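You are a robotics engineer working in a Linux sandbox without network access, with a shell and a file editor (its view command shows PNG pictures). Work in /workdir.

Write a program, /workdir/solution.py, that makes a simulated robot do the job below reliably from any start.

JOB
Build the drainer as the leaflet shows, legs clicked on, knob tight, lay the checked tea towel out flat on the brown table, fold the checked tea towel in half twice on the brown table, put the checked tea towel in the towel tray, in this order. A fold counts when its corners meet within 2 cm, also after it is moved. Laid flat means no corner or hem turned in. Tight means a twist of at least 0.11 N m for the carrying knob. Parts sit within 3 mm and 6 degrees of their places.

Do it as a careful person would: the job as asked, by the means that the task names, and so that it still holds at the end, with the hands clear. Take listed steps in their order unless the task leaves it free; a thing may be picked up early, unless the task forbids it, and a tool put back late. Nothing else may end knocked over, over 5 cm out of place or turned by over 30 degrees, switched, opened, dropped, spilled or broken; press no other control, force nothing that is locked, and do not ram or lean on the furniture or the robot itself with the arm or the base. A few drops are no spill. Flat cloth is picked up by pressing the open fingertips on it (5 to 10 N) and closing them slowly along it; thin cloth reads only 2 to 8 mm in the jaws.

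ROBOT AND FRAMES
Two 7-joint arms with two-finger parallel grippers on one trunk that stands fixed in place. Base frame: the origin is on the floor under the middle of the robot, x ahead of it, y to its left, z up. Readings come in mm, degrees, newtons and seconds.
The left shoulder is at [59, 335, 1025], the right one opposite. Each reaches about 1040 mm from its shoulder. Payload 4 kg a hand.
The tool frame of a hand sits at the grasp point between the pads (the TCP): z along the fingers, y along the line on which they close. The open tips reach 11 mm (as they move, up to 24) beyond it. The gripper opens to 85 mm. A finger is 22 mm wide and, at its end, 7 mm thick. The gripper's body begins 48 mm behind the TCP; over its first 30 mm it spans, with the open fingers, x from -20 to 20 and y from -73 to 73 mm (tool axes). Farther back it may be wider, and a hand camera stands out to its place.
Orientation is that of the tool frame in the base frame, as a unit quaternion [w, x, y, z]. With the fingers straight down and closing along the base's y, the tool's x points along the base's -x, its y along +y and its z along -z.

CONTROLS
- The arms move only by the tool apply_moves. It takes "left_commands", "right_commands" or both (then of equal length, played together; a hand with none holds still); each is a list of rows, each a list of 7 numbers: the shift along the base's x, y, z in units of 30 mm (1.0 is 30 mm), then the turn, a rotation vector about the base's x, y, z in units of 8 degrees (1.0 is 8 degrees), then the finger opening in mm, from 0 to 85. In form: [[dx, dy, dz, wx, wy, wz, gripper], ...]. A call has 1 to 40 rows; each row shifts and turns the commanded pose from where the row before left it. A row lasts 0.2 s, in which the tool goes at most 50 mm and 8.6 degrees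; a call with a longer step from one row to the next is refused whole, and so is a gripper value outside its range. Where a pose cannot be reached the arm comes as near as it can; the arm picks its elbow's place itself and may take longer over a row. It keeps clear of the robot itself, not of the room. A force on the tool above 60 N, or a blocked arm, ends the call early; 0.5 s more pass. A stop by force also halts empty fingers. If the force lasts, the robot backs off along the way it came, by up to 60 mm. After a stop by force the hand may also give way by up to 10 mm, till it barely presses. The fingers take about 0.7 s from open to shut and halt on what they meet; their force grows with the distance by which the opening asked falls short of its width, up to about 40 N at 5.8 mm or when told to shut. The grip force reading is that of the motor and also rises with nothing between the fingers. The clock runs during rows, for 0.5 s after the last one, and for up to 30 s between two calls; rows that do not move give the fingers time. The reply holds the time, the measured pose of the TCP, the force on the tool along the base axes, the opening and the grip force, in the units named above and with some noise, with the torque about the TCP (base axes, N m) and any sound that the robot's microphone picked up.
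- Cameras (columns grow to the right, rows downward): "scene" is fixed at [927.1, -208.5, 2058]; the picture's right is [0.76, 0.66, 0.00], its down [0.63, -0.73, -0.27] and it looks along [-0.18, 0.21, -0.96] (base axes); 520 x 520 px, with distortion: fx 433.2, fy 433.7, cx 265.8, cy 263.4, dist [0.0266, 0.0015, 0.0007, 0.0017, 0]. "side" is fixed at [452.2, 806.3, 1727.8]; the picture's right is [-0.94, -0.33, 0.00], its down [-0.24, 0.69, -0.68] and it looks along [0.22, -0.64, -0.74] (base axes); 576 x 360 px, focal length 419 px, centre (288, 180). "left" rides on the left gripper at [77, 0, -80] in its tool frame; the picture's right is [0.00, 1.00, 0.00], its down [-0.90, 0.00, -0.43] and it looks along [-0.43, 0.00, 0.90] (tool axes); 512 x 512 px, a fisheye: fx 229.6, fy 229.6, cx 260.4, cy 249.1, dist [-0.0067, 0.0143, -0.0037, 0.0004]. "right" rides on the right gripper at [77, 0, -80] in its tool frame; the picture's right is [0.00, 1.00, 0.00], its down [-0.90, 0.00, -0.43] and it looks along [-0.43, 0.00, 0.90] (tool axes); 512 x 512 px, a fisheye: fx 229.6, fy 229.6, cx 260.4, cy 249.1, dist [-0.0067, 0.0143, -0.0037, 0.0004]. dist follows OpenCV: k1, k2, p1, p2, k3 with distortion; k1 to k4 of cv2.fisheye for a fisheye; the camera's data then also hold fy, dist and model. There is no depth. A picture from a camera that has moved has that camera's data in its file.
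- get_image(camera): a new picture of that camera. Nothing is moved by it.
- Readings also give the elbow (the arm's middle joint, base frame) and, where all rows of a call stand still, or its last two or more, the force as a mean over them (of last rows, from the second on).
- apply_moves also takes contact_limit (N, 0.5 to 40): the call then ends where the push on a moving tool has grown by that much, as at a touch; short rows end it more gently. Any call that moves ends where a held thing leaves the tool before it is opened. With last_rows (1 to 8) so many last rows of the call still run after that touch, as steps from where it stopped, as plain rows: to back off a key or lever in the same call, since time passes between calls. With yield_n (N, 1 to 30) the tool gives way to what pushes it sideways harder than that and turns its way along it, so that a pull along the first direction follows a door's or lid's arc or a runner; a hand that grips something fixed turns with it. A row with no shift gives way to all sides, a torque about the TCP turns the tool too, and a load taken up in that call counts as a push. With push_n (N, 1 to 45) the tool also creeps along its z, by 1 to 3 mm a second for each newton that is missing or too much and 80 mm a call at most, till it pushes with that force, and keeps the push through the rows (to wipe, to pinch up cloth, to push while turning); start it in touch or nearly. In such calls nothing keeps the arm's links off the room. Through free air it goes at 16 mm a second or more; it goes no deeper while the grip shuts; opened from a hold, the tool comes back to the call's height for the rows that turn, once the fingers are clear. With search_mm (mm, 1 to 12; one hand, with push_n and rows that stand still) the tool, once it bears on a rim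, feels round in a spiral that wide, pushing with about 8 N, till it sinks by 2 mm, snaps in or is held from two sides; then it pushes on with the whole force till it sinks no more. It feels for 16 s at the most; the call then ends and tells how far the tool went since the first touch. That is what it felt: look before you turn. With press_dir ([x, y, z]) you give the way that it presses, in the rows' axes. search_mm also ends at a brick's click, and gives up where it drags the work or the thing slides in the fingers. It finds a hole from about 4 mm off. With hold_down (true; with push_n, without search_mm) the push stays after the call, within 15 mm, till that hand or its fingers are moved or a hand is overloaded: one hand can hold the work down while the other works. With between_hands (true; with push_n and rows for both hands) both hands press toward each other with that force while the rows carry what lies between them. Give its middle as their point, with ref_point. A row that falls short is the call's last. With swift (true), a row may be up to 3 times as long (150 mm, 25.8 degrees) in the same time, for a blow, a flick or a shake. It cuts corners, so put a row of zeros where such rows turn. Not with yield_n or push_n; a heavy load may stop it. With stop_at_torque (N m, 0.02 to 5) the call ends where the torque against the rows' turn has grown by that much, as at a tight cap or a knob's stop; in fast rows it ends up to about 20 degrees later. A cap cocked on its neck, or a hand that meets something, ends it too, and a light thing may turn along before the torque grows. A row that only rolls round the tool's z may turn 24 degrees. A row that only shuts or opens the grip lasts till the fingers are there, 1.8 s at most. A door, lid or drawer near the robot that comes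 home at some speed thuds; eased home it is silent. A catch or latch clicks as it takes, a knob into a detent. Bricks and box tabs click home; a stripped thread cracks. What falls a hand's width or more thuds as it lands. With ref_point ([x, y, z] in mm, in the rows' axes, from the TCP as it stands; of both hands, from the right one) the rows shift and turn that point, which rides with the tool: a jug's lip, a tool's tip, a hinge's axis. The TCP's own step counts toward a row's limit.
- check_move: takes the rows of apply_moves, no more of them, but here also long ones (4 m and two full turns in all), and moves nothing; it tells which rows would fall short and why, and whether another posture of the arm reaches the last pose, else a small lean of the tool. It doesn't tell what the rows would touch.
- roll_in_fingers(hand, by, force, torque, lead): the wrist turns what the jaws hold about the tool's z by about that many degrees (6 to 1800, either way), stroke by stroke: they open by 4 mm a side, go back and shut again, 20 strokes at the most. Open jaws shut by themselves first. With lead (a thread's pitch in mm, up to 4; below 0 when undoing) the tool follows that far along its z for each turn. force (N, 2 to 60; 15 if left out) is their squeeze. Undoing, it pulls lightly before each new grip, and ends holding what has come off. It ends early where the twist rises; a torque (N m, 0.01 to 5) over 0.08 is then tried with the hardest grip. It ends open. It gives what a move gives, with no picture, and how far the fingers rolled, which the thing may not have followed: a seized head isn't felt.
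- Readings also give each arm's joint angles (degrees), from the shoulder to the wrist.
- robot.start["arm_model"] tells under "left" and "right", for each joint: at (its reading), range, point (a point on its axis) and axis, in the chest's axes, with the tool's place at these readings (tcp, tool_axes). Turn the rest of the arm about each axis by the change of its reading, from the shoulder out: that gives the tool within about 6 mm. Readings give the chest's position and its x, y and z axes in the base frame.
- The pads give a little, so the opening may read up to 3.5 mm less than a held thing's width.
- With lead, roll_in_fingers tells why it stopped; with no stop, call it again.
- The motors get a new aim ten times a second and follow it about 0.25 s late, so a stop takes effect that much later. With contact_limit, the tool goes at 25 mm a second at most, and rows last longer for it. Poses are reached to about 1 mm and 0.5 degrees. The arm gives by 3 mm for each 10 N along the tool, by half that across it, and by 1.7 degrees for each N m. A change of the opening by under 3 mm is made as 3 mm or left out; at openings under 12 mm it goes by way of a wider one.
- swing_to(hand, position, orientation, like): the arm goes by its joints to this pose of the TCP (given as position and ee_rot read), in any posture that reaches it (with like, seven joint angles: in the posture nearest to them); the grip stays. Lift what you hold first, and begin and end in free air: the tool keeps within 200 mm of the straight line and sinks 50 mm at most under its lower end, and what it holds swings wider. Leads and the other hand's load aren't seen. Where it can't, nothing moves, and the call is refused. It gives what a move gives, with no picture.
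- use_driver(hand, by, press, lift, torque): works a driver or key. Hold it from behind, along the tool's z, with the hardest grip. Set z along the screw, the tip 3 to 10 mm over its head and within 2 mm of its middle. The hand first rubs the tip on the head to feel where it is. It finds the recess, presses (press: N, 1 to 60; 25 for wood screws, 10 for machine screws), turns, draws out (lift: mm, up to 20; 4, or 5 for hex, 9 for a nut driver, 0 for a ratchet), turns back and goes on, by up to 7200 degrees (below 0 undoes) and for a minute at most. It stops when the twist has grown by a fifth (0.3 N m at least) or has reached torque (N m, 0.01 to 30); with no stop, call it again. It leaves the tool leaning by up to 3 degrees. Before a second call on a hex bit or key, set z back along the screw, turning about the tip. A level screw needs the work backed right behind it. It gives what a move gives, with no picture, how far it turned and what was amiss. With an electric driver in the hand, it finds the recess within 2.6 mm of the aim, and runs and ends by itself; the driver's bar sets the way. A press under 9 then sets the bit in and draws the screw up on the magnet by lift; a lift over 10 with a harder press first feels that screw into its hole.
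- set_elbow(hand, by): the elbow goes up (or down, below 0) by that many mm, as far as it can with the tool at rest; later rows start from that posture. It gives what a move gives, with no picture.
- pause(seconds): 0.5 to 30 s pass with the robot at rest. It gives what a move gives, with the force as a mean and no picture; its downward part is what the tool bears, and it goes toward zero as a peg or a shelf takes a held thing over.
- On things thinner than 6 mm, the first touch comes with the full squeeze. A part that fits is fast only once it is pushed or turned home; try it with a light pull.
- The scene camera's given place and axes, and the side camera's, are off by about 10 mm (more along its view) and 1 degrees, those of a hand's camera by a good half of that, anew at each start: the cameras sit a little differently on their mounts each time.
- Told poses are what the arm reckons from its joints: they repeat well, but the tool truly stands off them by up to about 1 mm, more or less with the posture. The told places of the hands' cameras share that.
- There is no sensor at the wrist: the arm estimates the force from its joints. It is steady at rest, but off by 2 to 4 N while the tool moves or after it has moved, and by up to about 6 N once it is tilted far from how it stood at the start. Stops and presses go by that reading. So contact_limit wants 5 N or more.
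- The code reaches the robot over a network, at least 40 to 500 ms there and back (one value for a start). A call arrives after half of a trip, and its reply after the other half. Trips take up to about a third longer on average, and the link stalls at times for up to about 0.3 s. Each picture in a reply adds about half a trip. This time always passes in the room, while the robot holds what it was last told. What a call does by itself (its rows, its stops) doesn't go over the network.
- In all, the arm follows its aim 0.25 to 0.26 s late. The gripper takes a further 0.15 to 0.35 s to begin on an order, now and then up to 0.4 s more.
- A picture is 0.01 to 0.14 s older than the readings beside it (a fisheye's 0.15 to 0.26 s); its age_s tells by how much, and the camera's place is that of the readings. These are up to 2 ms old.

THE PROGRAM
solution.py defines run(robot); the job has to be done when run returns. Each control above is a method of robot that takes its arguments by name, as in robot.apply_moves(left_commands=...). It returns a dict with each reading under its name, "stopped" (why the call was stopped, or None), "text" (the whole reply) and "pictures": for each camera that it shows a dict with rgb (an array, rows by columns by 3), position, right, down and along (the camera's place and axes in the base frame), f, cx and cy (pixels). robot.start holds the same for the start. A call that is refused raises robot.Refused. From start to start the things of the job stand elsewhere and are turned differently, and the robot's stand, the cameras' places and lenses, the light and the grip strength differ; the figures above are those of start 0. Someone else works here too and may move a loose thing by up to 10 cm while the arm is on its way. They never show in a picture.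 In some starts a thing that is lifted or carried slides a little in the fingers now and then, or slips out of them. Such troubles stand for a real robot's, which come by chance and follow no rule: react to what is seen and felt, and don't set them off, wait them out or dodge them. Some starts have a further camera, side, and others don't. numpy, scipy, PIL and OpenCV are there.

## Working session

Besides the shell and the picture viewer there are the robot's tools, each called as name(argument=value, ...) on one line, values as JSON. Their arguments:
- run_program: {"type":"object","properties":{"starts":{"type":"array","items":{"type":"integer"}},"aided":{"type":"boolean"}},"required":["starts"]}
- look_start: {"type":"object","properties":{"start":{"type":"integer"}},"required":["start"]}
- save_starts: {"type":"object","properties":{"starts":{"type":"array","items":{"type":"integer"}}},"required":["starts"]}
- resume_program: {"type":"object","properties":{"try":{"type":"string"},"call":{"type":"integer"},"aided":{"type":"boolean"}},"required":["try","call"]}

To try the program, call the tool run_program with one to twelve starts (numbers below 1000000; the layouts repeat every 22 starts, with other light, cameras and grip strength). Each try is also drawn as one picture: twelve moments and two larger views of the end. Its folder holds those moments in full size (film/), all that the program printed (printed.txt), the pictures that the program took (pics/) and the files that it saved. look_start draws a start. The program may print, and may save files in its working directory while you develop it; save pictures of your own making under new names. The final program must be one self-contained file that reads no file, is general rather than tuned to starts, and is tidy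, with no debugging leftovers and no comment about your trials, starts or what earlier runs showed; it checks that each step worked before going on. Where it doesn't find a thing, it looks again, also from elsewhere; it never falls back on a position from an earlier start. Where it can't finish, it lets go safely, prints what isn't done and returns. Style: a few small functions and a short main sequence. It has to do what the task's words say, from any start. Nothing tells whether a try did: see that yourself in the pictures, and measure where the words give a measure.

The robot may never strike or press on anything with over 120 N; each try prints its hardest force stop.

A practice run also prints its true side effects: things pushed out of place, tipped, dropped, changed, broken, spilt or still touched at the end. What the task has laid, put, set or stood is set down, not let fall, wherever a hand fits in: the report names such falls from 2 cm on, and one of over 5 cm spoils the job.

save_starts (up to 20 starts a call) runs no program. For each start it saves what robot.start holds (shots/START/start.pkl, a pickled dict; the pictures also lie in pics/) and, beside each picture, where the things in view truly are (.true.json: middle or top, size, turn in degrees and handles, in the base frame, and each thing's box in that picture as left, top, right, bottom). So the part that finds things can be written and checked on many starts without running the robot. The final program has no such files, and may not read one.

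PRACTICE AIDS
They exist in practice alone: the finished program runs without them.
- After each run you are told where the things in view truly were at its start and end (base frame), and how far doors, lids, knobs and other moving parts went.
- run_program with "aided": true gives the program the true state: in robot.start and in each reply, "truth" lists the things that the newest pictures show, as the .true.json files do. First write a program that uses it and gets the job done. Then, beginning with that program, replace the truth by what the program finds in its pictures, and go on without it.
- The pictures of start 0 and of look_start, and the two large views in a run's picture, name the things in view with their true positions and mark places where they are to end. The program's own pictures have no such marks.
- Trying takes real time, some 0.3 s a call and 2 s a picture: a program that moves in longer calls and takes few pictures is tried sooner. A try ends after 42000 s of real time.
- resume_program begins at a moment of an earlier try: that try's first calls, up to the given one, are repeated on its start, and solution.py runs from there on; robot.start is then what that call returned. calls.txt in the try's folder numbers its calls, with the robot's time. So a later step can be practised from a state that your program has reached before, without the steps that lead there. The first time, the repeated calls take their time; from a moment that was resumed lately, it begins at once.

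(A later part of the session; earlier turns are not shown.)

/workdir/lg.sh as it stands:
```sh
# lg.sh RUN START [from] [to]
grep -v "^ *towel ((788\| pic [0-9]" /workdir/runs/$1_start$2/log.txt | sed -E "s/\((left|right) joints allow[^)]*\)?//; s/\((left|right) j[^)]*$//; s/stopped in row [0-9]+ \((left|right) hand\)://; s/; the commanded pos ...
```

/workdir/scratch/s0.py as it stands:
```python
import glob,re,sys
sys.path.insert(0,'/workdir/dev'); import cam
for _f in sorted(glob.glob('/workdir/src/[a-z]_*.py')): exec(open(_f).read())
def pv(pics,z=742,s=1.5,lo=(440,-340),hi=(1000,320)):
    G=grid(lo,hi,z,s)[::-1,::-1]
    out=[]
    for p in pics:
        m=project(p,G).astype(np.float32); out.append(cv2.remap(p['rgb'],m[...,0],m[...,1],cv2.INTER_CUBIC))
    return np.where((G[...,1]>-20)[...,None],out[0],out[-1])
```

run_program(starts=[200,201,202,203,204,205,206,207,208,209,210,211], aided=true)

```text
start 200: the program ran to its end; ended at 517 s after 268 calls; force stops 0; side effects: none; picture: runs/027_start200/film.png
truly, at the start (base frame, mm): drainer base middle [617.0, 394.0, 754.0], turned -93.0 degrees; hole plate middle [809.0, 345.0, 755.0], turned -97.0 degrees; cutlery cup middle [647.0, 204.0, 789.0], turned -64.0 degrees; cutlery cup middle [723.0, 116.0, 789.0], turned -85.0 degrees; cutlery cup middle [641.0, 85.0, 789.0], turned -87.0 degrees; cutlery cup middle [682.0, -132.0, 789.0], turned -86.0 degrees; marker ring middle [535.0, 45.0, 744.0], turned -74.0 degrees; drainer leg middle [534.0, 238.0, 773.0], turned -78.0 degrees; drainer leg middle [579.0, 164.0, 773.0], turned -55.0 degrees; drainer leg middle [536.0, 123.0, 773.0], turned -66.0 degrees; drainer leg middle [609.0, -37.0, 773.0], turned -59.0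 degrees; carrying knob middle [651.0, 14.0, 773.0], turned -84.0 degrees; checked tea towel middle [820.0, -42.0, 759.0], its own corners [[788.0, -34.0, 741.0], [814.0, -189.0, 741.0], [760.0, 1.0, 767.0], [782.0, 147.0, 746.0]], 17% lying open; brown table top [810.0, -10.0, 740.0], turned -90.0 degrees; towel tray top [695.0, -420.0, 744.0], turned -90.0 degrees
truly, at the end (base frame, mm): drainer base middle [618.0, 394.0, 754.0], turned -93.0 degrees; hole plate middle [618.0, 394.0, 828.0], turned -93.0 degrees; cutlery cup middle [647.0, 204.0, 789.0], turned -64.0 degrees; cutlery cup middle [723.0, 116.0, 789.0], turned -85.0 degrees; cutlery cup middle [641.0, 85.0, 789.0], turned -87.0 degrees; cutlery cup middle [682.0, -132.0, 789.0], turned -86.0 degrees; marker ring middle [618.0, 394.0, 823.0], turned -75.0 degrees; drainer leg middle [690.0, 458.0, 789.0], turned -81.0 degrees; drainer leg middle [682.0, 322.0, 789.0], turned 8.0 degrees; drainer leg middle [554.0, 466.0, 789.0], turned -62.0 degrees; drainer leg middle [546.0, 330.0, 789.0], turned -59.0 degrees; carrying knob middle [618.0, 394.0, 865.0], turned -87.0 degrees; checked tea towel middle [820.0, -42.0, 759.0], its own corners [[788.0, -34.0, 741.0], [814.0, -189.0, 741.0], [760.0, 1.0, 767.0], [782.0, 147.0, 746.0]], 17% lying open; brown table top [810.0, -10.0, 740.0], turned -90.0 degrees; towel tray top [695.0, -420.0, 744.0], turned -90.0 degrees; towel tray middle [695.0, -420.0, 755.0], turned -90.0 degrees
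Stopped, as the plate is not to be found. Not done: build the drainer; lay the towel flat, fold it twice and put it in the tray.
t 516.5

start 201: the program ran to its end; ended at 1358 s after 712 calls; force stops 0; side effects: none; picture: runs/027_start201/film.png
truly, at the start (base frame, mm): drainer base middle [618.0, 369.0, 754.0], turned -92.0 degrees; hole plate middle [809.0, 372.0, 755.0], turned -88.0 degrees; cutlery cup middle [679.0, 214.0, 789.0], turned -74.0 degrees; cutlery cup middle [707.0, 41.0, 789.0], turned -75.0 degrees; cutlery cup middle [699.0, -43.0, 789.0], turned -92.0 degrees; cutlery cup middle [705.0, -135.0, 789.0], turned -71.0 degrees; marker ring middle [557.0, -126.0, 744.0], turned -111.0 degrees; drainer leg middle [543.0, 226.0, 773.0], turned -117.0 degrees; drainer leg middle [592.0, 142.0, 773.0], turned -73.0 degrees; drainer leg middle [561.0, 179.0, 773.0], turned -89.0 degrees; drainer leg middle [678.0, 121.0, 773.0], turned -54.0 degrees; carrying knob middle [559.0, 5.0, 773.0], turned -57.0 degrees; checked tea towel middle [820.0, -42.0, 759.0], its own corners [[788.0, -34.0, 741.0], [814.0, -189.0, 741.0], [760.0, 1.0, 767.0], [782.0, 147.0, 746.0]], 17% lying open; brown table top [810.0, -10.0, 740.0], turned -90.0 degrees; towel tray top [695.0, -420.0, 744.0], turned -90.0 degrees; towel tray middle [695.0, -420.0, 755.0], turned -90.0 degrees
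truly, at the end (base frame, mm): drainer base middle [616.0, 366.0, 754.0], turned -92.0 degrees; hole plate middle [616.0, 366.0, 828.0], turned -92.0 degrees; cutlery cup middle [651.0, 398.0, 797.0], turned -77.0 degrees; cutlery cup middle [650.0, 330.0, 797.0], turned -50.0 degrees; cutlery cup middle [585.0, 399.0, 797.0], turned -95.0 degrees; cutlery cup middle [580.0, 333.0, 797.0], turned -56.0 degrees; marker ring middle [616.0, 366.0, 823.0], turned 13.0 degrees; drainer leg middle [687.0, 431.0, 789.0], turned -136.0 degrees; drainer leg middle [551.0, 436.0, 789.0], turned -78.0 degrees; drainer leg middle [682.0, 295.0, 789.0], turned -78.0 degrees; drainer leg middle [546.0, 301.0, 789.0], turned -79.0 degrees; carrying knob middle [616.0, 366.0, 865.0], turned -99.0 degrees; checked tea towel middle [820.0, -42.0, 759.0], its own corners [[788.0, -34.0, 741.0], [814.0, -189.0, 741.0], [760.0, 1.0, 767.0], [782.0, 147.0, 746.0]], 17% lying open; brown table top [810.0, -10.0, 740.0], turned -90.0 degrees; towel tray top [695.0, -420.0, 744.0], turned -90.0 degrees; towel tray middle [695.0, -420.0, 755.0], turned -90.0 degrees
built
t 1357.8

start 202: the program ran to its end; ended at 438 s after 261 calls; force stops 0; side effects: none; picture: runs/027_start202/film.png
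truly, at the start (base frame, mm): drainer base middle [598.0, 336.0, 754.0], turned -90.0 degrees; hole plate middle [797.0, 402.0, 755.0], turned -88.0 degrees; cutlery cup middle [763.0, 250.0, 789.0], turned -99.0 degrees; cutlery cup middle [677.0, 112.0, 789.0], turned -67.0 degrees; cutlery cup middle [673.0, 24.0, 789.0], turned -90.0 degrees; cutlery cup middle [709.0, -93.0, 789.0], turned -66.0 degrees; marker ring middle [581.0, -117.0, 744.0], turned -93.0 degrees; drainer leg middle [555.0, 217.0, 773.0], turned -117.0 degrees; drainer leg middle [653.0, 184.0, 773.0], turned -104.0 degrees; drainer leg middle [583.0, 142.0, 773.0], turned -100.0 degrees; drainer leg middle [571.0, -7.0, 773.0], turned -70.0 degrees; carrying knob middle [596.0, 56.0, 773.0], turned -94.0 degrees; checked tea towel middle [820.0, -42.0, 759.0], its own corners [[788.0, -34.0, 741.0], [814.0, -189.0, 741.0], [760.0, 1.0, 767.0], [782.0, 147.0, 746.0]], 17% lying open; brown table top [810.0, -10.0, 740.0], turned -90.0 degrees; towel tray top [695.0, -420.0, 744.0], turned -90.0 degrees; towel tray middle [695.0, -420.0, 755.0], turned -90.0 degrees
truly, at the end (base frame, mm): drainer base middle [598.0, 336.0, 754.0], turned -90.0 degrees; hole plate middle [797.0, 402.0, 755.0], turned -88.0 degrees; cutlery cup middle [763.0, 250.0, 789.0], turned -99.0 degrees; cutlery cup middle [677.0, 112.0, 789.0], turned -67.0 degrees; cutlery cup middle [673.0, 24.0, 789.0], turned -90.0 degrees; cutlery cup middle [709.0, -93.0, 789.0], turned -66.0 degrees; marker ring middle [581.0, -117.0, 744.0], turned -93.0 degrees; drainer leg middle [666.0, 404.0, 789.0], turned -166.0 degrees; drainer leg middle [625.0, 295.0, 756.0], turned 60.0 degrees; drainer leg middle [583.0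, 142.0, 773.0], turned -100.0 degrees; drainer leg middle [571.0, -7.0, 773.0], turned -70.0 degrees; carrying knob middle [596.0, 56.0, 773.0], turned -94.0 degrees; checked tea towel middle [820.0, -42.0, 759.0], its own corners [[788.0, -34.0, 741.0], [814.0, -189.0, 741.0], [760.0, 1.0, 767.0], [782.0, 147.0, 746.0]], 17% lying open; brown table top [810.0, -10.0, 740.0], turned -90.0 degrees; towel tray top [695.0, -420.0, 744.0], turned -90.0 degrees; towel tray middle [695.0, -420.0, 755.0], turned -90.0 degrees
UNFINISHED a leg does not click on
t 437.7

start 203: the program ran to its end; ended at 743 s after 400 calls; force stops 0; side effects: cd leg on the floor; cd cup on the floor; cd leg on the floor; cd cup on the floor; cd leg on the floor; cd cup on the floor; picture: runs/027_start203/film.png
truly, at the start (base frame, mm): drainer base middle [610.0, 387.0, 754.0], turned -101.0 degrees; hole plate middle [807.0, 385.0, 755.0], turned -93.0 degrees; cutlery cup middle [712.0, 79.0, 789.0], turned -99.0 degrees; cutlery cup middle [621.0, 170.0, 789.0], turned -109.0 degrees; cutlery cup middle [616.0, 25.0, 789.0], turned -99.0 degrees; cutlery cup middle [714.0, -106.0, 789.0], turned -122.0 degrees; marker ring middle [601.0, -87.0, 744.0], turned -73.0 degrees; drainer leg middle [677.0, 246.0, 773.0], turned -55.0 degrees; drainer leg middle [545.0, 202.0, 773.0], turned -123.0 degrees; drainer leg middle [544.0, 149.0, 773.0], turned -107.0 degrees; drainer leg middle [524.0, 70.0, 773.0], turned -101.0 degrees; carrying knob middle [541.0, 10.0, 773.0], turned -81.0 degrees; checked tea towel middle [820.0, -42.0, 759.0], its own corners [[788.0, -34.0, 741.0], [814.0, -189.0, 741.0], [760.0, 1.0, 767.0], [782.0, 147.0, 746.0]], 17%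 lying open; brown table top [810.0, -10.0, 740.0], turned -90.0 degrees; towel tray top [695.0, -420.0, 744.0], turned -90.0 degrees
truly, at the end (base frame, mm): drainer base middle [610.0, 387.0, 754.0], turned -101.0 degrees; hole plate middle [807.0, 385.0, 755.0], turned -93.0 degrees; cutlery cup middle [554.0, -582.0, 26.0], turned 155.0 degrees; cutlery cup middle [425.0, 281.0, 26.0], turned 173.0 degrees; cutlery cup middle [511.0, 116.0, 26.0], turned -85.0 degrees; cutlery cup middle [434.0, -186.0, 26.0], turned 178.0 degrees; marker ring middle [248.0, -134.0, 4.0], turned 125.0 degrees; drainer leg middle [221.0, 311.0, 8.0], turned 60.0 degrees; drainer leg middle [402.0, 123.0, 8.0], turned 161.0 degrees; drainer leg middle [431.0, 150.0, 33.0], turned -58.0 degrees; drainer leg middle [318.0, -149.0, 8.0], turned 19.0 degrees; carrying knob middle [443.0, -79.0, 13.0], turned -34.0 degrees; checked tea towel middle [563.0, 25.0, 13.0], its own corners [[408.0, -95.0, 1.0], [559.0, 253.0, 5.0], [463.0, 86.0, 9.0], [617.0, -238.0, 5.0]], 43% lying open; brown table top [810.0, -10.0, 740.0], turned -90.0 degrees; towel tray top [695.0, -420.0, 744.0], turned -90.0 degrees; towel tray middle [695.0, -420.0, 755.0], turned -90.0 degrees
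flat 343.4
UNFINISHED the towel is not to be found
t 742.5

start 204: the program ran to its end; ended at 206 s after 126 calls; force stops 0; side effects: cd leg on the floor; cd cup on the floor; cd leg on the floor; cd cup on the floor; cd leg on the floor; cd cup on the floor; picture: runs/027_start204/film.png
truly, at the start (base frame, mm): drainer base middle [621.0, 420.0, 754.0], turned -91.0 degrees; hole plate middle [811.0, 383.0, 755.0], turned -96.0 degrees; cutlery cup middle [623.0, 234.0, 789.0], turned -100.0 degrees; cutlery cup middle [720.0, 96.0, 789.0], turned -86.0 degrees; cutlery cup middle [659.0, 21.0, 789.0], turned -87.0 degrees; cutlery cup middle [656.0, -65.0, 789.0], turned -70.0 degrees; marker ring middle [648.0, -171.0, 744.0], turned -124.0 degrees; drainer leg middle [552.0, 275.0, 773.0], turned -107.0 degrees; drainer leg middle [624.0, 291.0, 773.0], turned -117.0 degrees; drainer leg middle [557.0, 232.0, 773.0], turned -80.0 degrees; drainer leg middle [616.0, 141.0, 773.0], turned -104.0 degrees; carrying knob middle [623.0, 81.0, 773.0], turned -96.0 degrees; checked tea towel middle [820.0, -42.0, 759.0], its own corners [[788.0, -34.0, 741.0], [814.0, -189.0, 741.0], [760.0, 1.0, 767.0], [782.0, 147.0, 746.0]], 17% lying open; brown table top [810.0, -10.0, 740.0], turned -90.0 degrees; towel tray top [695.0, -420.0, 744.0], turned -90.0 degrees; towel tray middle [695.0, -420.0, 755.0], turned -90.0 degrees
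truly, at the end (base frame, mm): drainer base middle [621.0, 420.0, 754.0], turned -91.0 degrees; hole plate middle [811.0, 383.0, 755.0], turned -96.0 degrees; cutlery cup middle [-70.0, -437.0, 26.0], turned -161.0 degrees; cutlery cup middle [528.0, 276.0, 26.0], turned 55.0 degrees; cutlery cup middle [393.0, -572.0, 26.0], turned 169.0 degrees; cutlery cup middle [597.0, -478.0, 26.0], turned -156.0 degrees; marker ring middle [411.0, 268.0, 4.0], turned 125.0 degrees; drainer leg middle [436.0, 312.0, 8.0], turned 37.0 degrees; drainer leg middle [516.0, 23.0, 8.0], turned -168.0 degrees; drainer leg middle [413.0, 167.0, 8.0], turned -96.0 degrees; drainer leg middle [469.0, 140.0, 8.0], turned -84.0 degrees; carrying knob middle [404.0, -131.0, 13.0], turned -55.0 degrees; checked tea towel middle [471.0, 141.0, 15.0], its own corners [[274.0, 234.0, 5.0], [471.0, 52.0, 3.0], [487.0, -57.0, 14.0], [443.0, 275.0, 4.0]], 24% lying open; brown table top [810.0, -10.0, 740.0], turned -90.0 degrees; towel tray top [695.0, -420.0, 744.0], turned -90.0 degrees; towel tray middle [695.0, -420.0, 755.0], turned -90.0 degrees
UNFINISHED the towel is not to be found
t 205.6

start 205: the program ran to its end; ended at 988 s after 568 calls; force stops 0; side effects: none; picture: runs/027_start205/film.png
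truly, at the start (base frame, mm): drainer base middle [601.0, 355.0, 754.0], turned -89.0 degrees; hole plate middle [801.0, 321.0, 755.0], turned -87.0 degrees; cutlery cup middle [661.0, 215.0, 789.0], turned -95.0 degrees; cutlery cup middle [704.0, 38.0, 789.0], turned -89.0 degrees; cutlery cup middle [656.0, 128.0, 789.0], turned -78.0 degrees; cutlery cup middle [662.0, -56.0, 789.0], turned -80.0 degrees; marker ring middle [535.0, -43.0, 744.0], turned -92.0 degrees; drainer leg middle [590.0, 191.0, 773.0], turned -100.0 degrees; drainer leg middle [590.0, 105.0, 773.0], turned -59.0 degrees; drainer leg middle [551.0, 20.0, 773.0], turned -74.0 degrees; drainer leg middle [588.0, 155.0, 773.0], turned -86.0 degrees; carrying knob middle [613.0, 21.0, 773.0], turned -110.0 degrees; checked tea towel middle [820.0, -42.0, 759.0], its own corners [[788.0, -34.0, 741.0], [814.0, -189.0, 741.0], [760.0, 1.0, 767.0], [782.0, 147.0, 746.0]], 17% lying open; brown table top [810.0, -10.0, 740.0], turned -90.0 degrees; towel tray top [695.0, -420.0, 744.0], turned -90.0 degrees; towel tray middle [695.0, -420.0, 755.0], turned -90.0 degrees
truly, at the end (base frame, mm): drainer base middle [601.0, 355.0, 754.0], turned -89.0 degrees; hole plate middle [600.0, 354.0, 828.0], turned -179.0 degrees; cutlery cup middle [633.0, 389.0, 797.0], turned -92.0 degrees; cutlery cup middle [565.0, 387.0, 797.0], turned -90.0 degrees; cutlery cup middle [634.0, 320.0, 797.0], turned -62.0 degrees; cutlery cup middle [566.0, 318.0, 797.0], turned -89.0 degrees; marker ring middle [600.0, 354.0, 823.0], turned -86.0 degrees; drainer leg middle [667.0, 424.0, 789.0], turned -103.0 degrees; drainer leg middle [531.0, 421.0, 789.0], turned -100.0 degrees; drainer leg middle [534.0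, 285.0, 789.0], turned -73.0 degrees; drainer leg middle [670.0, 288.0, 789.0], turned 56.0 degrees; carrying knob middle [600.0, 354.0, 865.0], turned 93.0 degrees; checked tea towel middle [820.0, -42.0, 759.0], its own corners [[788.0, -34.0, 741.0], [814.0, -189.0, 741.0], [760.0, 1.0, 767.0], [782.0, 147.0, 746.0]], 17% lying open; brown table top [810.0, -10.0, 740.0], turned -90.0 degrees; towel tray top [695.0, -420.0, 744.0], turned -90.0 degrees; towel tray middle [695.0, -420.0, 755.0], turned -90.0 degrees
built
t 987.7

start 206: the program ran to its end; ended at 1636 s after 917 calls; force stops 0; side effects: none; picture: runs/027_start206/film.png
truly, at the start (base frame, mm): drainer base middle [610.0, 360.0, 754.0], turned -93.0 degrees; hole plate middle [810.0, 319.0, 755.0], turned -82.0 degrees; cutlery cup middle [724.0, 118.0, 789.0], turned -62.0 degrees; cutlery cup middle [631.0, 127.0, 789.0], turned -85.0 degrees; cutlery cup middle [685.0, 30.0, 789.0], turned -119.0 degrees; cutlery cup middle [674.0, -100.0, 789.0], turned -75.0 degrees; marker ring middle [561.0, 87.0, 744.0], turned -68.0 degrees; drainer leg middle [664.0, 200.0, 773.0], turned -87.0 degrees; drainer leg middle [562.0, 227.0, 773.0], turned -102.0 degrees; drainer leg middle [556.0, 186.0, 773.0], turned -104.0 degrees; drainer leg middle [634.0, -36.0, 773.0], turned -60.0 degrees; carrying knob middle [599.0, 25.0, 773.0], turned -60.0 degrees; checked tea towel middle [820.0, -42.0, 759.0], its own corners [[788.0, -34.0, 741.0], [814.0, -189.0, 741.0], [760.0, 1.0, 767.0], [782.0, 147.0, 746.0]], 17% lying open; brown table top [810.0, -10.0, 740.0], turned -90.0 degrees; towel tray top [695.0, -420.0, 744.0], turned -90.0 degrees; towel tray middle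 [695.0, -420.0, 755.0], turned -90.0 degrees
truly, at the end (base frame, mm): drainer base middle [598.0, 351.0, 754.0], turned -85.0 degrees; hole plate middle [598.0, 350.0, 828.0], turned -85.0 degrees; cutlery cup middle [634.0, 318.0, 797.0], turned -28.0 degrees; cutlery cup middle [629.0, 387.0, 797.0], turned -67.0 degrees; cutlery cup middle [561.0, 380.0, 797.0], turned -115.0 degrees; cutlery cup middle [566.0, 313.0, 797.0], turned -119.0 degrees; marker ring middle [598.0, 350.0, 823.0], turned -83.0 degrees; drainer leg middle [660.0, 424.0, 789.0], turned -78.0 degrees; drainer leg middle [672.0, 289.0, 789.0], turned 144.0 degrees; drainer leg middle [537.0, 277.0, 789.0], turned 119.0 degrees; drainer leg middle [525.0, 412.0, 789.0], turned -101.0 degrees; carrying knob middle [598.0, 350.0, 865.0], turned -125.0 degrees; checked tea towel middle [820.0, -42.0, 759.0], its own corners [[788.0, -34.0, 741.0], [814.0, -189.0, 741.0], [760.0, 1.0, 767.0], [782.0, 147.0, 746.0]], 17% lying open; brown table top [810.0, -10.0, 740.0], turned -90.0 degrees; towel tray top [695.0, -420.0, 744.0], turned -90.0 degrees; towel tray middle [695.0, -420.0, 755.0], turned -90.0 degrees
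built
t 1636.2

start 207: the program ran to its end; ended at 196 s after 100 calls; force stops 0; side effects: cd leg on the floor; cd leg on the floor; cd cup on the floor; cd leg on the floor; cd cup on the floor; cd leg on the floor; picture: runs/027_start207/film.png
truly, at the start (base frame, mm): drainer base middle [615.0, 342.0, 754.0], turned -94.0 degrees; hole plate middle [803.0, 315.0, 755.0], turned -93.0 degrees; cutlery cup middle [671.0, 199.0, 789.0], turned -94.0 degrees; cutlery cup middle [619.0, 129.0, 789.0], turned -91.0 degrees; cutlery cup middle [728.0, 84.0, 789.0], turned -95.0 degrees; cutlery cup middle [663.0, -60.0, 789.0], turned -91.0 degrees; marker ring middle [596.0, 12.0, 744.0], turned -82.0 degrees; drainer leg middle [596.0, 200.0, 773.0], turned -102.0 degrees; drainer leg middle [544.0, 212.0, 773.0], turned -85.0 degrees; drainer leg middle [531.0, 24.0, 773.0], turned -101.0 degrees; drainer leg middle [543.0, 60.0, 773.0], turned -72.0 degrees; carrying knob middle [655.0, 35.0, 773.0], turned -98.0 degrees; checked tea towel middle [820.0, -42.0, 759.0], its own corners [[788.0, -34.0, 741.0], [814.0, -189.0, 741.0], [760.0, 1.0, 767.0], [782.0, 147.0, 746.0]], 17% lying open; brown table top [810.0, -10.0, 740.0], turned -90.0 degrees; towel tray top [695.0, -420.0, 744.0], turned -90.0 degrees; towel tray middle [695.0, -420.0, 755.0], turned -90.0 degrees
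truly, at the end (base frame, mm): drainer base middle [615.0, 342.0, 754.0], turned -94.0 degrees; hole plate middle [803.0, 315.0, 755.0], turned -93.0 degrees; cutlery cup middle [190.0, -55.0, 71.0], turned -38.0 degrees; cutlery cup middle [238.0, 539.0, 26.0], turned -155.0 degrees; cutlery cup middle [520.0, 346.0, 26.0], turned -42.0 degrees; cutlery cup middle [427.0, -109.0, 49.0], turned -78.0 degrees; marker ring middle [420.0, -268.0, 4.0], turned 171.0 degrees; drainer leg middle [418.0, 236.0, 8.0], turned -157.0 degrees; drainer leg middle [151.0, 10.0, 8.0], turned -174.0 degrees; drainer leg middle [254.0, 309.0, 8.0], turned -51.0 degrees; drainer leg middle [348.0, -67.0, 8.0], turned 157.0 degrees; carrying knob middle [428.0, -117.0, 37.0], turned -78.0 degrees; checked tea towel middle [612.0, 34.0, 8.0], its own corners [[498.0, 257.0, 1.0], [445.0, -73.0, 1.0], [645.0, -259.0, 18.0], [752.0, 160.0, 2.0]], 59% lying open; brown table top [810.0, -10.0, 740.0], turned -90.0 degrees; towel tray top [695.0, -420.0, 744.0], turned -90.0 degrees; towel tray middle [695.0, -420.0, 755.0], turned -90.0 degrees
UNFINISHED the towel is not to be found
t 195.4

start 208: the program ran to its end; ended at 930 s after 600 calls; force stops 0; side effects: none; picture: runs/027_start208/film.png
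truly, at the start (base frame, mm): drainer base middle [613.0, 371.0, 754.0], turned -85.0 degrees; hole plate middle [823.0, 326.0, 755.0], turned -82.0 degrees; cutlery cup middle [636.0, 225.0, 789.0], turned -68.0 degrees; cutlery cup middle [722.0, 146.0, 789.0], turned -64.0 degrees; cutlery cup middle [703.0, -31.0, 789.0], turned -88.0 degrees; cutlery cup middle [693.0, 50.0, 789.0], turned -116.0 degrees; marker ring middle [602.0, -139.0, 744.0], turned -71.0 degrees; drainer leg middle [535.0, 222.0, 773.0], turned -96.0 degrees; drainer leg middle [659.0, 122.0, 773.0], turned -119.0 degrees; drainer leg middle [572.0, 253.0, 773.0], turned -85.0 degrees; drainer leg middle [580.0, 90.0, 773.0], turned -78.0 degrees; carrying knob middle [613.0, -30.0, 773.0], turned -82.0 degrees; checked tea towel middle [820.0, -42.0, 759.0], its own corners [[788.0, -34.0, 741.0], [814.0, -189.0, 741.0], [760.0, 1.0, 767.0], [782.0, 147.0, 746.0]], 17% lying open; brown table top [810.0, -10.0, 740.0], turned -90.0 degrees; towel tray top [695.0, -420.0, 744.0], turned -90.0 degrees; towel tray middle [695.0, -420.0, 755.0], turned -90.0 degrees
truly, at the end (base frame, mm): drainer base middle [613.0, 371.0, 754.0], turned -85.0 degrees; hole plate middle [823.0, 326.0, 755.0], turned -82.0 degrees; cutlery cup middle [637.0, 222.0, 789.0], turned -68.0 degrees; cutlery cup middle [722.0, 146.0, 789.0], turned -64.0 degrees; cutlery cup middle [703.0, -31.0, 789.0], turned -88.0 degrees; cutlery cup middle [693.0, 50.0, 789.0], turned -116.0 degrees; marker ring middle [602.0, -139.0, 744.0], turned -71.0 degrees; drainer leg middle [687.0, 309.0, 789.0], turned -77.0 degrees; drainer leg middle [540.0, 433.0, 789.0], turned -144.0 degrees; drainer leg middle [675.0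, 445.0, 789.0], turned -162.0 degrees; drainer leg middle [637.0, 230.0, 778.0], turned -89.0 degrees; carrying knob middle [613.0, -30.0, 773.0], turned -82.0 degrees; checked tea towel middle [820.0, -42.0, 759.0], its own corners [[788.0, -34.0, 741.0], [814.0, -189.0, 741.0], [760.0, 1.0, 767.0], [782.0, 147.0, 746.0]], 17% lying open; brown table top [810.0, -10.0, 740.0], turned -90.0 degrees; towel tray top [695.0, -420.0, 744.0], turned -90.0 degrees; towel tray middle [695.0, -420.0, 755.0], turned -90.0 degrees
UNFINISHED a leg is lost
t 929.5

start 209: the program ran to its end; ended at 1902 s after 1113 calls; force stops 5, the hardest at 60 N; side effects: cd top is still touched; picture: runs/027_start209/film.png
truly, at the start (base frame, mm): drainer base middle [612.0, 368.0, 754.0], turned -81.0 degrees; hole plate middle [818.0, 341.0, 755.0], turned -84.0 degrees; cutlery cup middle [720.0, 170.0, 789.0], turned -75.0 degrees; cutlery cup middle [627.0, 128.0, 789.0], turned -72.0 degrees; cutlery cup middle [728.0, 85.0, 789.0], turned -84.0 degrees; cutlery cup middle [653.0, -91.0, 789.0], turned -52.0 degrees; marker ring middle [562.0, -62.0, 744.0], turned -89.0 degrees; drainer leg middle [618.0, 228.0, 773.0], turned -72.0 degrees; drainer leg middle [536.0, 220.0, 773.0], turned -54.0 degrees; drainer leg middle [592.0, 187.0, 773.0], turned -107.0 degrees; drainer leg middle [526.0, 143.0, 773.0], turned -92.0 degrees; carrying knob middle [558.0, 27.0, 773.0], turned -78.0 degrees; checked tea towel middle [820.0, -42.0, 759.0], its own corners [[788.0, -34.0, 741.0], [814.0, -189.0, 741.0], [760.0, 1.0, 767.0], [782.0, 147.0, 746.0]], 17% lying open; brown table top [810.0, -10.0, 740.0], turned -90.0 degrees; towel tray top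 [695.0, -420.0, 744.0], turned -90.0 degrees
truly, at the end (base frame, mm): drainer base middle [615.0, 372.0, 754.0], turned -76.0 degrees; hole plate middle [614.0, 373.0, 828.0], turned -76.0 degrees; cutlery cup middle [720.0, 170.0, 789.0], turned -75.0 degrees; cutlery cup middle [627.0, 128.0, 789.0], turned -72.0 degrees; cutlery cup middle [728.0, 85.0, 789.0], turned -84.0 degrees; cutlery cup middle [653.0, -91.0, 789.0], turned -52.0 degrees; marker ring middle [614.0, 373.0, 823.0], turned -44.0 degrees; drainer leg middle [665.0, 454.0, 789.0], turned -67.0 degrees; drainer leg middle [697.0, 322.0, 789.0], turned -24.0 degrees; drainer leg middle [533.0, 422.0, 789.0], turned -97.0 degrees; drainer leg middle [565.0, 290.0, 789.0], turned -87.0 degrees; carrying knob middle [678.0, 275.0, 753.0], turned -85.0 degrees; checked tea towel middle [820.0, -42.0, 759.0], its own corners [[788.0, -34.0, 741.0], [814.0, -189.0, 741.0], [760.0, 1.0, 767.0], [782.0, 147.0, 746.0]], 17% lying open; brown table top [810.0, -10.0, 740.0], turned -90.0 degrees; towel tray top [695.0, -420.0, 744.0], turned -90.0 degrees; leaflet middle [1020.0, 355.0, 873.0], turned -90.0 degrees
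ERROR TimeoutError('cap')
t 1901.3

start 210: the program ran to its end; ended at 1219 s after 631 calls; force stops 0; side effects: red towel on the floor; picture: runs/027_start210/film.png
truly, at the start (base frame, mm): drainer base middle [621.0, 352.0, 754.0], turned -89.0 degrees; hole plate middle [807.0, 352.0, 755.0], turned -84.0 degrees; cutlery cup middle [720.0, 103.0, 789.0], turned -55.0 degrees; cutlery cup middle [658.0, 212.0, 789.0], turned -84.0 degrees; cutlery cup middle [717.0, -66.0, 789.0], turned -104.0 degrees; cutlery cup middle [625.0, 50.0, 789.0], turned -80.0 degrees; marker ring middle [630.0, -129.0, 744.0], turned -56.0 degrees; drainer leg middle [592.0, 149.0, 773.0], turned -93.0 degrees; drainer leg middle [532.0, 180.0, 773.0], turned -97.0 degrees; drainer leg middle [685.0, 6.0, 773.0], turned -93.0 degrees; drainer leg middle [570.0, 63.0, 773.0], turned -104.0 degrees; carrying knob middle [552.0, 20.0, 773.0], turned -97.0 degrees; checked tea towel middle [820.0, -42.0, 759.0], its own corners [[788.0, -34.0, 741.0], [814.0, -189.0, 741.0], [760.0, 1.0, 767.0], [782.0, 147.0, 746.0]], 17% lying open; brown table top [810.0, -10.0, 740.0], turned -90.0 degrees; towel tray top [695.0, -420.0, 744.0], turned -90.0 degrees
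truly, at the end (base frame, mm): drainer base middle [621.0, 353.0, 754.0], turned -89.0 degrees; hole plate middle [621.0, 353.0, 828.0], turned -89.0 degrees; cutlery cup middle [657.0, 319.0, 797.0], turned -35.0 degrees; cutlery cup middle [656.0, 387.0, 797.0], turned -80.0 degrees; cutlery cup middle [588.0, 317.0, 797.0], turned -104.0 degrees; cutlery cup middle [587.0, 387.0, 797.0], turned -83.0 degrees; marker ring middle [621.0, 353.0, 823.0], turned -75.0 degrees; drainer leg middle [690.0, 286.0, 789.0], turned -55.0 degrees; drainer leg middle [688.0, 422.0, 789.0], turned -99.0 degrees; drainer leg middle [552.0, 419.0, 789.0], turned -128.0 degrees; drainer leg middle [554.0, 283.0, 789.0], turned -33.0 degrees; carrying knob middle [621.0, 353.0, 865.0], turned -120.0 degrees; checked tea towel middle [443.0, -60.0, 11.0], its own corners [[458.0, 176.0, 16.0], [295.0, -94.0, 1.0], [541.0, -155.0, 1.0], [493.0, 15.0, 25.0]], 36% lying open; brown table top [810.0, -10.0, 740.0], turned -90.0 degrees; towel tray top [695.0, -420.0, 744.0], turned -90.0 degrees; towel tray middle [695.0, -420.0, 755.0], turned -90.0 degrees
Stopped, as the towel is not to be found. Not done: lay the towel flat, fold it twice and put it in the tray.
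t 1218.3

start 211: the program ran to its end; ended at 1901 s after 1019 calls; force stops 0; side effects: none; picture: runs/027_start211/film.png
truly, at the start (base frame, mm): drainer base middle [627.0, 373.0, 754.0], turned -88.0 degrees; hole plate middle [812.0, 411.0, 755.0], turned -88.0 degrees; cutlery cup middle [665.0, 212.0, 789.0], turned -103.0 degrees; cutlery cup middle [706.0, 61.0, 789.0], turned -90.0 degrees; cutlery cup middle [641.0, 129.0, 789.0], turned -89.0 degrees; cutlery cup middle [641.0, -75.0, 789.0], turned -112.0 degrees; marker ring middle [627.0, -177.0, 744.0], turned -88.0 degrees; drainer leg middle [589.0, 203.0, 773.0], turned -67.0 degrees; drainer leg middle [535.0, 244.0, 773.0], turned -79.0 degrees; drainer leg middle [602.0, 256.0, 773.0], turned -75.0 degrees; drainer leg middle [681.0, -2.0, 773.0], turned -75.0 degrees; carrying knob middle [561.0, 27.0, 773.0], turned -101.0 degrees; checked tea towel middle [820.0, -42.0, 759.0], its own corners [[788.0, -34.0, 741.0], [814.0, -189.0, 741.0], [760.0, 1.0, 767.0], [782.0, 147.0, 746.0]], 17% lying open; brown table top [810.0, -10.0, 740.0], turned -90.0 degrees; towel tray top [695.0, -420.0, 744.0], turned -90.0 degrees; towel tray middle [695.0, -420.0, 755.0], turned -90.0 degrees
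truly, at the end (base frame, mm): drainer base middle [627.0, 372.0, 754.0], turned -89.0 degrees; hole plate middle [627.0, 372.0, 828.0], turned -88.0 degrees; cutlery cup middle [659.0, 408.0, 797.0], turned -99.0 degrees; cutlery cup middle [592.0, 405.0, 797.0], turned -90.0 degrees; cutlery cup middle [663.0, 338.0, 797.0], turned -68.0 degrees; cutlery cup middle [592.0, 336.0, 797.0], turned -107.0 degrees; marker ring middle [627.0, 372.0, 823.0], turned -132.0 degrees; drainer leg middle [557.0, 438.0, 789.0], turned -80.0 degrees; drainer leg middle [696.0, 306.0, 789.0], turned -67.0 degrees; drainer leg middle [693.0, 442.0, 789.0], turned -137.0 degrees; drainer leg middle [560.0, 302.0, 789.0], turned 92.0 degrees; carrying knob middle [627.0, 372.0, 865.0], turned 149.0 degrees; checked tea towel middle [692.0, -418.0, 747.0], its own corners [[566.0, -499.0, 748.0], [567.0, -509.0, 747.0], [567.0, -513.0, 745.0], [571.0, -503.0, 751.0]], 27% lying open; brown table top [810.0, -10.0, 740.0], turned -90.0 degrees; towel tray top [694.0, -420.0, 744.0], turned -90.0 degrees; towel tray middle [694.0, -420.0, 755.0], turned -90.0 degrees
ERROR TimeoutError('cap')
t 1901.3
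```

```bash
cd /workdir; cat cl.sh; for s in 210 211 203 204 207; do echo "## $s"; sh lg.sh 027 $s | grep -E "SURVEY|> (lay_by_hem|open_heap|fetch|string_out|fold_|turn_strip|take_end|put_in_tray|lay_flat)|DONE|FLAT|left the tool|= stretch" | sed -E 's/ +/ /g; s/<[0-9]+>//; s/pic [0-9]+ //; s/ F \[.*e-?[0-9]+//' | cut -c1-150; done
```

```text
# cl.sh RUN START : compact cloth log
python3 - $1 $2 <<'P'
import re,sys
out=[]
for l in open(f'/workdir/runs/{sys.argv[1]}_start{sys.argv[2]}/log.txt'):
    l=l.strip()
    if m:=re.match(r'SURVEY (\d+).* sides (\S+) area (\S+) blunt (\S+)',l): out.append(f'\nS{m[1]} {m[2]} a{m[3]} b{m[4]}')
    elif m:=re.match(r'TRUE survey (\S+) top (\d+) open (\S+) gaps (\S+)',l): out.append(f'top{m[2]} g{m[4]}')
    elif m:=re.match(r'TRUE hang.* gaps (\S+)',l): out.append('hang'+m[1])
    elif m:=re.match(r'> lay_by_hem .*> (\S+) (\S+)$',l): out.append(f'|hem{float(m[1]):.0f}/{m[2]}')
    elif m:=re.match(r'> (open_heap|fetch|smooth_strip|fold_lengthwise|lift_strip|grip_overhang|press_and_slide)',l): out.append('|'+m[1].split('_')[0])
    elif m:=re.match(r'= stretch (\d+)',l): out.append('str'+m[1])
    elif m:=re.match(r'< (draw_over_table|lift_strip|pinch|put_in_tray) (False|\(\))',l): out.append(m[1][:5]+'-FAIL')
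    elif m:=re.match(r'#\d+ (\d+)s ([lr]) \[(\d+)\S*?,(-?\d+).* w (\S+) F.*push_n:(8|12)',l): out.append(f'{m[2]}({m[3]},{m[4]})')
    elif m:=re.match(r'TIGHTEN (.*)',l): out.append('T'+re.sub(r'left|right|\.\d+(?=\))|[{}:]|0(?=,)','',m[1]).replace(' ','>'))
    elif re.search('DONE|FORCED|UNFIN|Error:|out of reach|overload|above 60',l): out.append('!!'+(l[:8]+'reach' if 'reach' in l else l[:60]))
print(' '.join(out))
P
## 210
> lay_flat L(496.6,-15.8,[695.3,-420.2,770,-0]) True
 > open_heap 
 = stretch 416.80
 > lay_by_hem  0.49 1
 #445 873s l [676.8,193.4,780.3] w 10.4/1 the held thing left the tool
 #445 873s r [689.4,-209.9,780.6] w 3.0/0 the held thing left the tool
 = stretch 373.47
 > lay_by_hem  0.00 -1
 = stretch 427.93
 #491 958s l [615.1,199.2,921.5] w 0.0/28 the held thing left the tool
 #491 958s r [615.1,-230.5,922.4] w 1.9/35 the held thing left the tool
 > string_out
 > lay_by_hem  -29.15 -1
 = stretch 153.40
 > lay_by_hem  87.59 -1
 = stretch 319.56
 > lay_by_hem  -3.18 1
 = stretch 379.04
 > string_out
 > lay_by_hem  57.26 -1
 = stretch 455.91
DONE
## 211
 #118 187s l [602.4,73,909.7] w 0.0/31 the held thing left the tool
 #199 314s l [556.6,206.7,915.3] w 0.0/33 the held thing left the tool
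> lay_flat L(494.6,-5.2,[693.4,-419.6,770,0.1]) True
 > open_heap 
 #851 1529s l [784.4,106.3,781.4] w 0.0/34 the held thing left the tool
 = stretch 390.73
 > lay_by_hem  2.60 1
 = stretch 421.76
> fold_twice  15
 > fold_lengthwise 
 > string_out
 > turn_strip 
 > fold_across
 > take_end 4
 #939 1716s r [529.7,-38.2,800.3] w 85.3/0 the held thing left the tool
> put_in_tray 15
 > take_end 6
 #995 1834s r [530,-44.5,813.4] w 85.3/0 the held thing left the tool
 STATE['cap'] = 1900; _run(arms.robot); log('DONE'); towel_truth(arms, 'done'); all_truth(arms, 'done')
## 203
> fetch 
> string_out
> lay_flat False
 > lay_by_hem  -1.40 -1
 = stretch 193.09
 > lay_by_hem  0.00 1
 = stretch 390.87
 > lay_by_hem  1.65 -1
 = stretch 437.93
 > lay_by_hem  -1.09 1
 = stretch 420.76
FLAT AGAIN
> fetch 
> string_out
> lay_flat False
 > lay_by_hem  -2.49 -1
 #210 392s l [666.8,-39.7,780.9] w 0.0/24 the held thing left the tool
 #230 428s l [745.9,107,1169.3] w 2.4/38 {contact_limit:5} the held thing left the tool
 #230 428s r [743.1,-117.2,1168.3] w 0.0/30 {contact_limit:5} the held thing left the tool
 = stretch 505.03
 > string_out
 > lay_by_hem  33.54 -1
 = stretch 243.55
 > lay_by_hem  -2.91 1
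 #279 527s l [585,114.3,781.8] w 0.0/29 the held thing left the tool
 #279 527s r [585,-185.6,782.2] w 0.0/26 the held thing left the tool
 #301 569s l [627.7,196.7,1172.7] w 0.0/18 {contact_limit:5} the held thing left the tool
 #301 569s r [626,-205.5,1173.5] w 2.0/38 {contact_limit:5} the held thing left the tool
 = stretch 506.06
 > string_out
 > lay_by_hem  23.70 1
 = stretch 237.14
 > lay_by_hem  -3.51 -1
 #358 678s r [664.4,-36,780.2] w 0.0/28 the held thing left the tool
 = stretch 505.29
## 204
> fetch 
> string_out
> lay_flat False
 > lay_by_hem  4.00 -1
 = stretch 416.80
## 207
> fetch 
> string_out
> lay_flat False
 > lay_by_hem  3.73 -1
 = stretch 407.97
```

```bash
cd /workdir; sh lg.sh 027 204 | tail -32 | sed -E 's/ +/ /g; s/ q\[.*\] e-?[0-9]+//' | cut -c1-200; for s in 210 203 204 207 211; do echo "## $s"; sh cl.sh 027 $s; done
```

```text
 #89 167s r [702.1,-173.9,768.8] w 1.9/40 F [-3,-0.2,7.3] {push_n:8,press_dir:(0,0,-1)}
 #90 168s r [700.1,-174.9,783] w 1.9/40 F [-3,0.5,-0.3]
 < pinch True
 > draw_over_table {left:0.00,right:0.00} -1 223.41
 #94 170s l [674.8,61.6,836.7] w 1.9/43 F [-0.7,-0.9,-1]
 #94 170s r [699.9,-174.8,842.5] w 1.9/40 F [-1.4,0.3,-0.6]
 #95 172s l [740.5,102,1169] w 1.9/43 F [0.1,-0.6,-0.5]
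 #95 172s r [741.2,-98.4,1170] w 1.9/41 F [-0.5,0.8,0.1]
 #99 174s l [740.6,106.8,1169.4] w 1.9/43 F [-3.3,-0.5,0.8]
 #99 174s r [740.8,-103.8,1169.6] w 1.9/41 F [-1.4,1.8,-1.3]
 #100 179s l [740,213.6,1170.3] w 1.9/43 F [-1.7,-2.9,0] {contact_limit:5} TOUCH's lin
 #100 179s r [740.6,-209.7,1169.6] w 1.9/40 F [-1,3.7,0] {contact_limit:5} TOUCH's lin
 = stretch 416.80
 #101 181s l [875.2,210.3,1183.2] w 1.9/42 F [-2.5,-2.8,1.5]
 #101 181s r [875.2,-207.7,1184.7] w 1.9/40 F [-1.3,3.4,0.9]
 #105 182s l [875.4,210.7,1183.2] w 1.9/43 F [-1.9,-4.9,0.7]
 #105 182s r [875.2,-207.9,1183.6] w 1.9/40 F [-0.7,3.2,0.1]
 #106 188s l [409.2,210.8,773.4] w 1.9/42 F [-2.2,-1.7,1.4]
 #106 188s r [409.1,-207.5,773.9] w 1.9/40 F [-1.4,1.5,-0.5]
 #110 189s l [409.8,211.6,774.3] w 30.0/0 F [-0.9,0.1,-0.6]
 #110 189s r [409.5,-208.1,774.3] w 30.0/0 F [-1.9,-0.6,0.1]
 #111 191s l [409.4,211.1,842.5] w 30.0/0 F [0.4,1.7,0]
 #111 191s r [409.9,-208.3,843.6] w 30.0/0 F [-1.4,-0.6,-1.3]
 < draw_over_table True
 < lay_by_hem True
 #112 193s l [550.7,152.2,1019] w 85.1/0 F [-2,-1.9,1.1]
 #112 193s r [551.4,-148.1,1019.4] w 84.7/0 F [-1,-0.7,-0.1]
 #117 198s l [675.4,151.6,1020.9] w 85.1/0 F [0.7,0.4,-0.4]
 #117 198s r [676,-149,1019.4] w 84.7/0 F [-1.4,0.9,-0.3]
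 #122 203s l [496.8,152.2,1019.1] w 85.1/0 F [-0.5,-0.1,0.2]
 #122 203s r [496.3,-149.3,1019.3] w 84.7/0 F [-1.3,-0.1,-0.7]
UNFINISHED the towel is not to be found
## 210
!!#18 40s reach l(688,421) !!#45 81s reach !!#71 120sreach !!#114 187reach l(555,282) !!#169 261reach !!#214 322reach !!#246 547reach !!#271 586reach !!#313 655reach !!#338 693reach 
S1 (275,119,286,88) a0.183 b0.36 top797 g(157,51,199,181,337,149) |open l(785,105) r(776,-22) str416 
S2 (508,192,508,216) a0.568 b0.33 top746 g(511,565,256,271,569,493) |hem0/1 l(678,195) r(692,-211) T(6.3,7),(5.5,6)>(0.0,27),(0.0,28) l(676,187) r(689,-203) T(1.9,34),(5.9,5)>(1.9,35),(2.2,34) str373 
S3 (480,359,510,364) a0.999 b0.34 top759 g(453,573,369,352,631,516) |hem0/-1 l(532,198) r(527,-232) str427 draw_-FAIL 
S4 (265,120,256,239) a0.234 b0.38 top804 g(49,236,189,149,171,316) |hem-29/-1 l(650,51) l(657,47) r(628,1) str153 
S5 (408,185,338,201) a0.433 b0.44 top778 g(290,339,81,257,378,371) |hem88/-1 l(534,-113) r(811,-167) str319 
S6 (446,236,391,228) a0.540 b0.36 top781 g(340,382,114,151,399,398) |hem-3/1 l(737,145) r(698,-234) str379 draw_-FAIL 
S7 (275,162,233,168) a0.218 b0.37 top793 g(98,159,126,227,130,192) |hem57/-1 l(666,-75) r(734,-187) str455 !!DONE
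## 203

S1 (269,120,281,95) a0.181 b0.36 top797 g(157,51,199,181,337,149) |fetch r(823,-34) 
S2 (262,127,230,112) a0.195 b0.44 top794 g(132,237,111,51,137,239) |hem-1/-1 l(678,30) r(679,-151) str193 
S3 (278,250,254,304) a0.431 b0.44 top786 g(251,323,315,181,375,263) |hem0/1 l(741,112) r(768,-99) str390 
S4 (434,374,510,368) a0.981 b0.35 top763 g(400,522,365,335,616,512) |hem2/-1 l(524,233) r(534,-213) str437 
S5 (498,266,496,252) a0.724 b0.36 top756 g(496,566,276,275,566,494) |hem-1/1 l(748,208) r(733,-224) T(2.0,38),(6.0,4)>(2.0,38),(2.0,38) str420 
S6 (506,366,510,364) a1.013 b0.34 top754 g(502,635,359,367,613,514) 
S7 (506,366,510,364) a1.013 b0.34 top754 g(502,635,359,367,613,514) |fetch r(701,-7) 
S8 (205,135,146,164) a0.173 b0.43 top804 g(115,143,132,86,43,98) |hem-2/-1 l(667,-43) l(676,-45) r(697,-115) str505 draw_-FAIL 
S9 (273,83,275,107) a0.190 b0.44 top819 g(102,196,203,94,183,172) |hem34/-1 l(715,128) r(807,-70) T(2.4,32),(7.2,3)>(2.4,32),(5.2,25) r(804,-62) T(2.4,32),(5.6,3)>(2.4,32),(3.2,37) str243 
S10 (401,40,337,108) a0.323 b0.46 top810 g(221,323,151,75,152,271) |hem-3/1 l(587,113) r(586,-184) l(585,106) r(586,-176) l(584,99) str506 draw_-FAIL 
S11 (207,146,300,133) a0.224 b0.38 top802 g(188,162,50,214,118,83) |hem24/1 l(773,64) r(814,-82) r(809,-75) str237 
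S12 (323,221,263,237) a0.346 b0.35 top803 g(325,310,22,145,246,238) |hem-4/-1 r(666,-34) r(674,-28) l(679,174) str505 !!UNFINISHED the towel is not to be found
## 204

S1 (269,119,286,88) a0.180 b0.38 |fetch r(825,-34) 
S2 (315,85,286,90) a0.200 b0.47 |hem4/-1 l(675,34) r(702,-173) str416 !!UNFINISHED the towel is not to be found
## 207

S1 (271,117,281,97) a0.184 b0.35 top797 g(157,51,199,181,337,149) |fetch r(826,-34) 
S2 (280,83,268,104) a0.193 b0.41 top793 g(144,220,119,67,142,244) |hem4/-1 l(697,27) r(700,-188) str407 !!UNFINISHED the towel is not to be found
## 211
!!#21 44s reach !!#47 83s reach !!#73 123sreach !!#99 162sreach !!#121 191reach !!#158 243reach !!#192 299reach !!#202 318reach !!#239 366reach !!#270 424reach !!#311 488reach !!#352 557reach !!#393 627reach !!#434 698reach l(560,303) !!#489 781reach !!#534 848reach !!#569 895reach !!#609 949reach !!#682 125reach !!#707 129reach !!#732 133reach !!#774 140reach 
S1 (275,115,286,89) a0.181 b0.37 top797 g(157,51,199,181,337,149) |open l(786,107) l(789,99) r(775,-22) str390 
S2 (510,314,440,310) a0.832 b0.37 top771 g(513,592,324,263,552,478) |hem3/1 l(786,241) r(790,-193) T(5.4,5),(2.4,43)>(2.4,43),(2.4,43) str421 
S3 (510,370,516,366) a1.023 b0.32 top747 g(513,637,371,372,630,515) |fold l(697,234) r(706,-252) 
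S4 (512,182,518,182) a0.512 b0.32 top752 g(515,519,6,5,512,516) 
S5 (456,176,468,170) a0.455 b0.34 top749 g(511,515,7,6,509,513) 
S6 (500,180,488,178) a0.484 b0.35 top746 g(513,516,6,8,513,516) !!#960 176reach !!#961 177reach !!#964 177reach !!#965 177reach !!#973 178reach !!#977 179reach 
S7 (250,188,250,186) a0.257 b0.34 top756 g(9,14,6,5,5,11) 
S8 (250,188,250,186) a0.257 b0.34 top756 g(9,14,6,5,5,11) 
S9 (238,190,246,184) a0.251 b0.38 top756 g(9,15,8,6,6,14) !!#1018 18reach !!STATE['cap'] = 1900; _run(arms.robot); log('DONE'); towel_tr !!TimeoutError: cap
```

```bash
cd /workdir; python3 scratch/sv.py 027 210 203 204:1,2 207:1,2 2>&1 | tail -3
```

```text
(no output)
```

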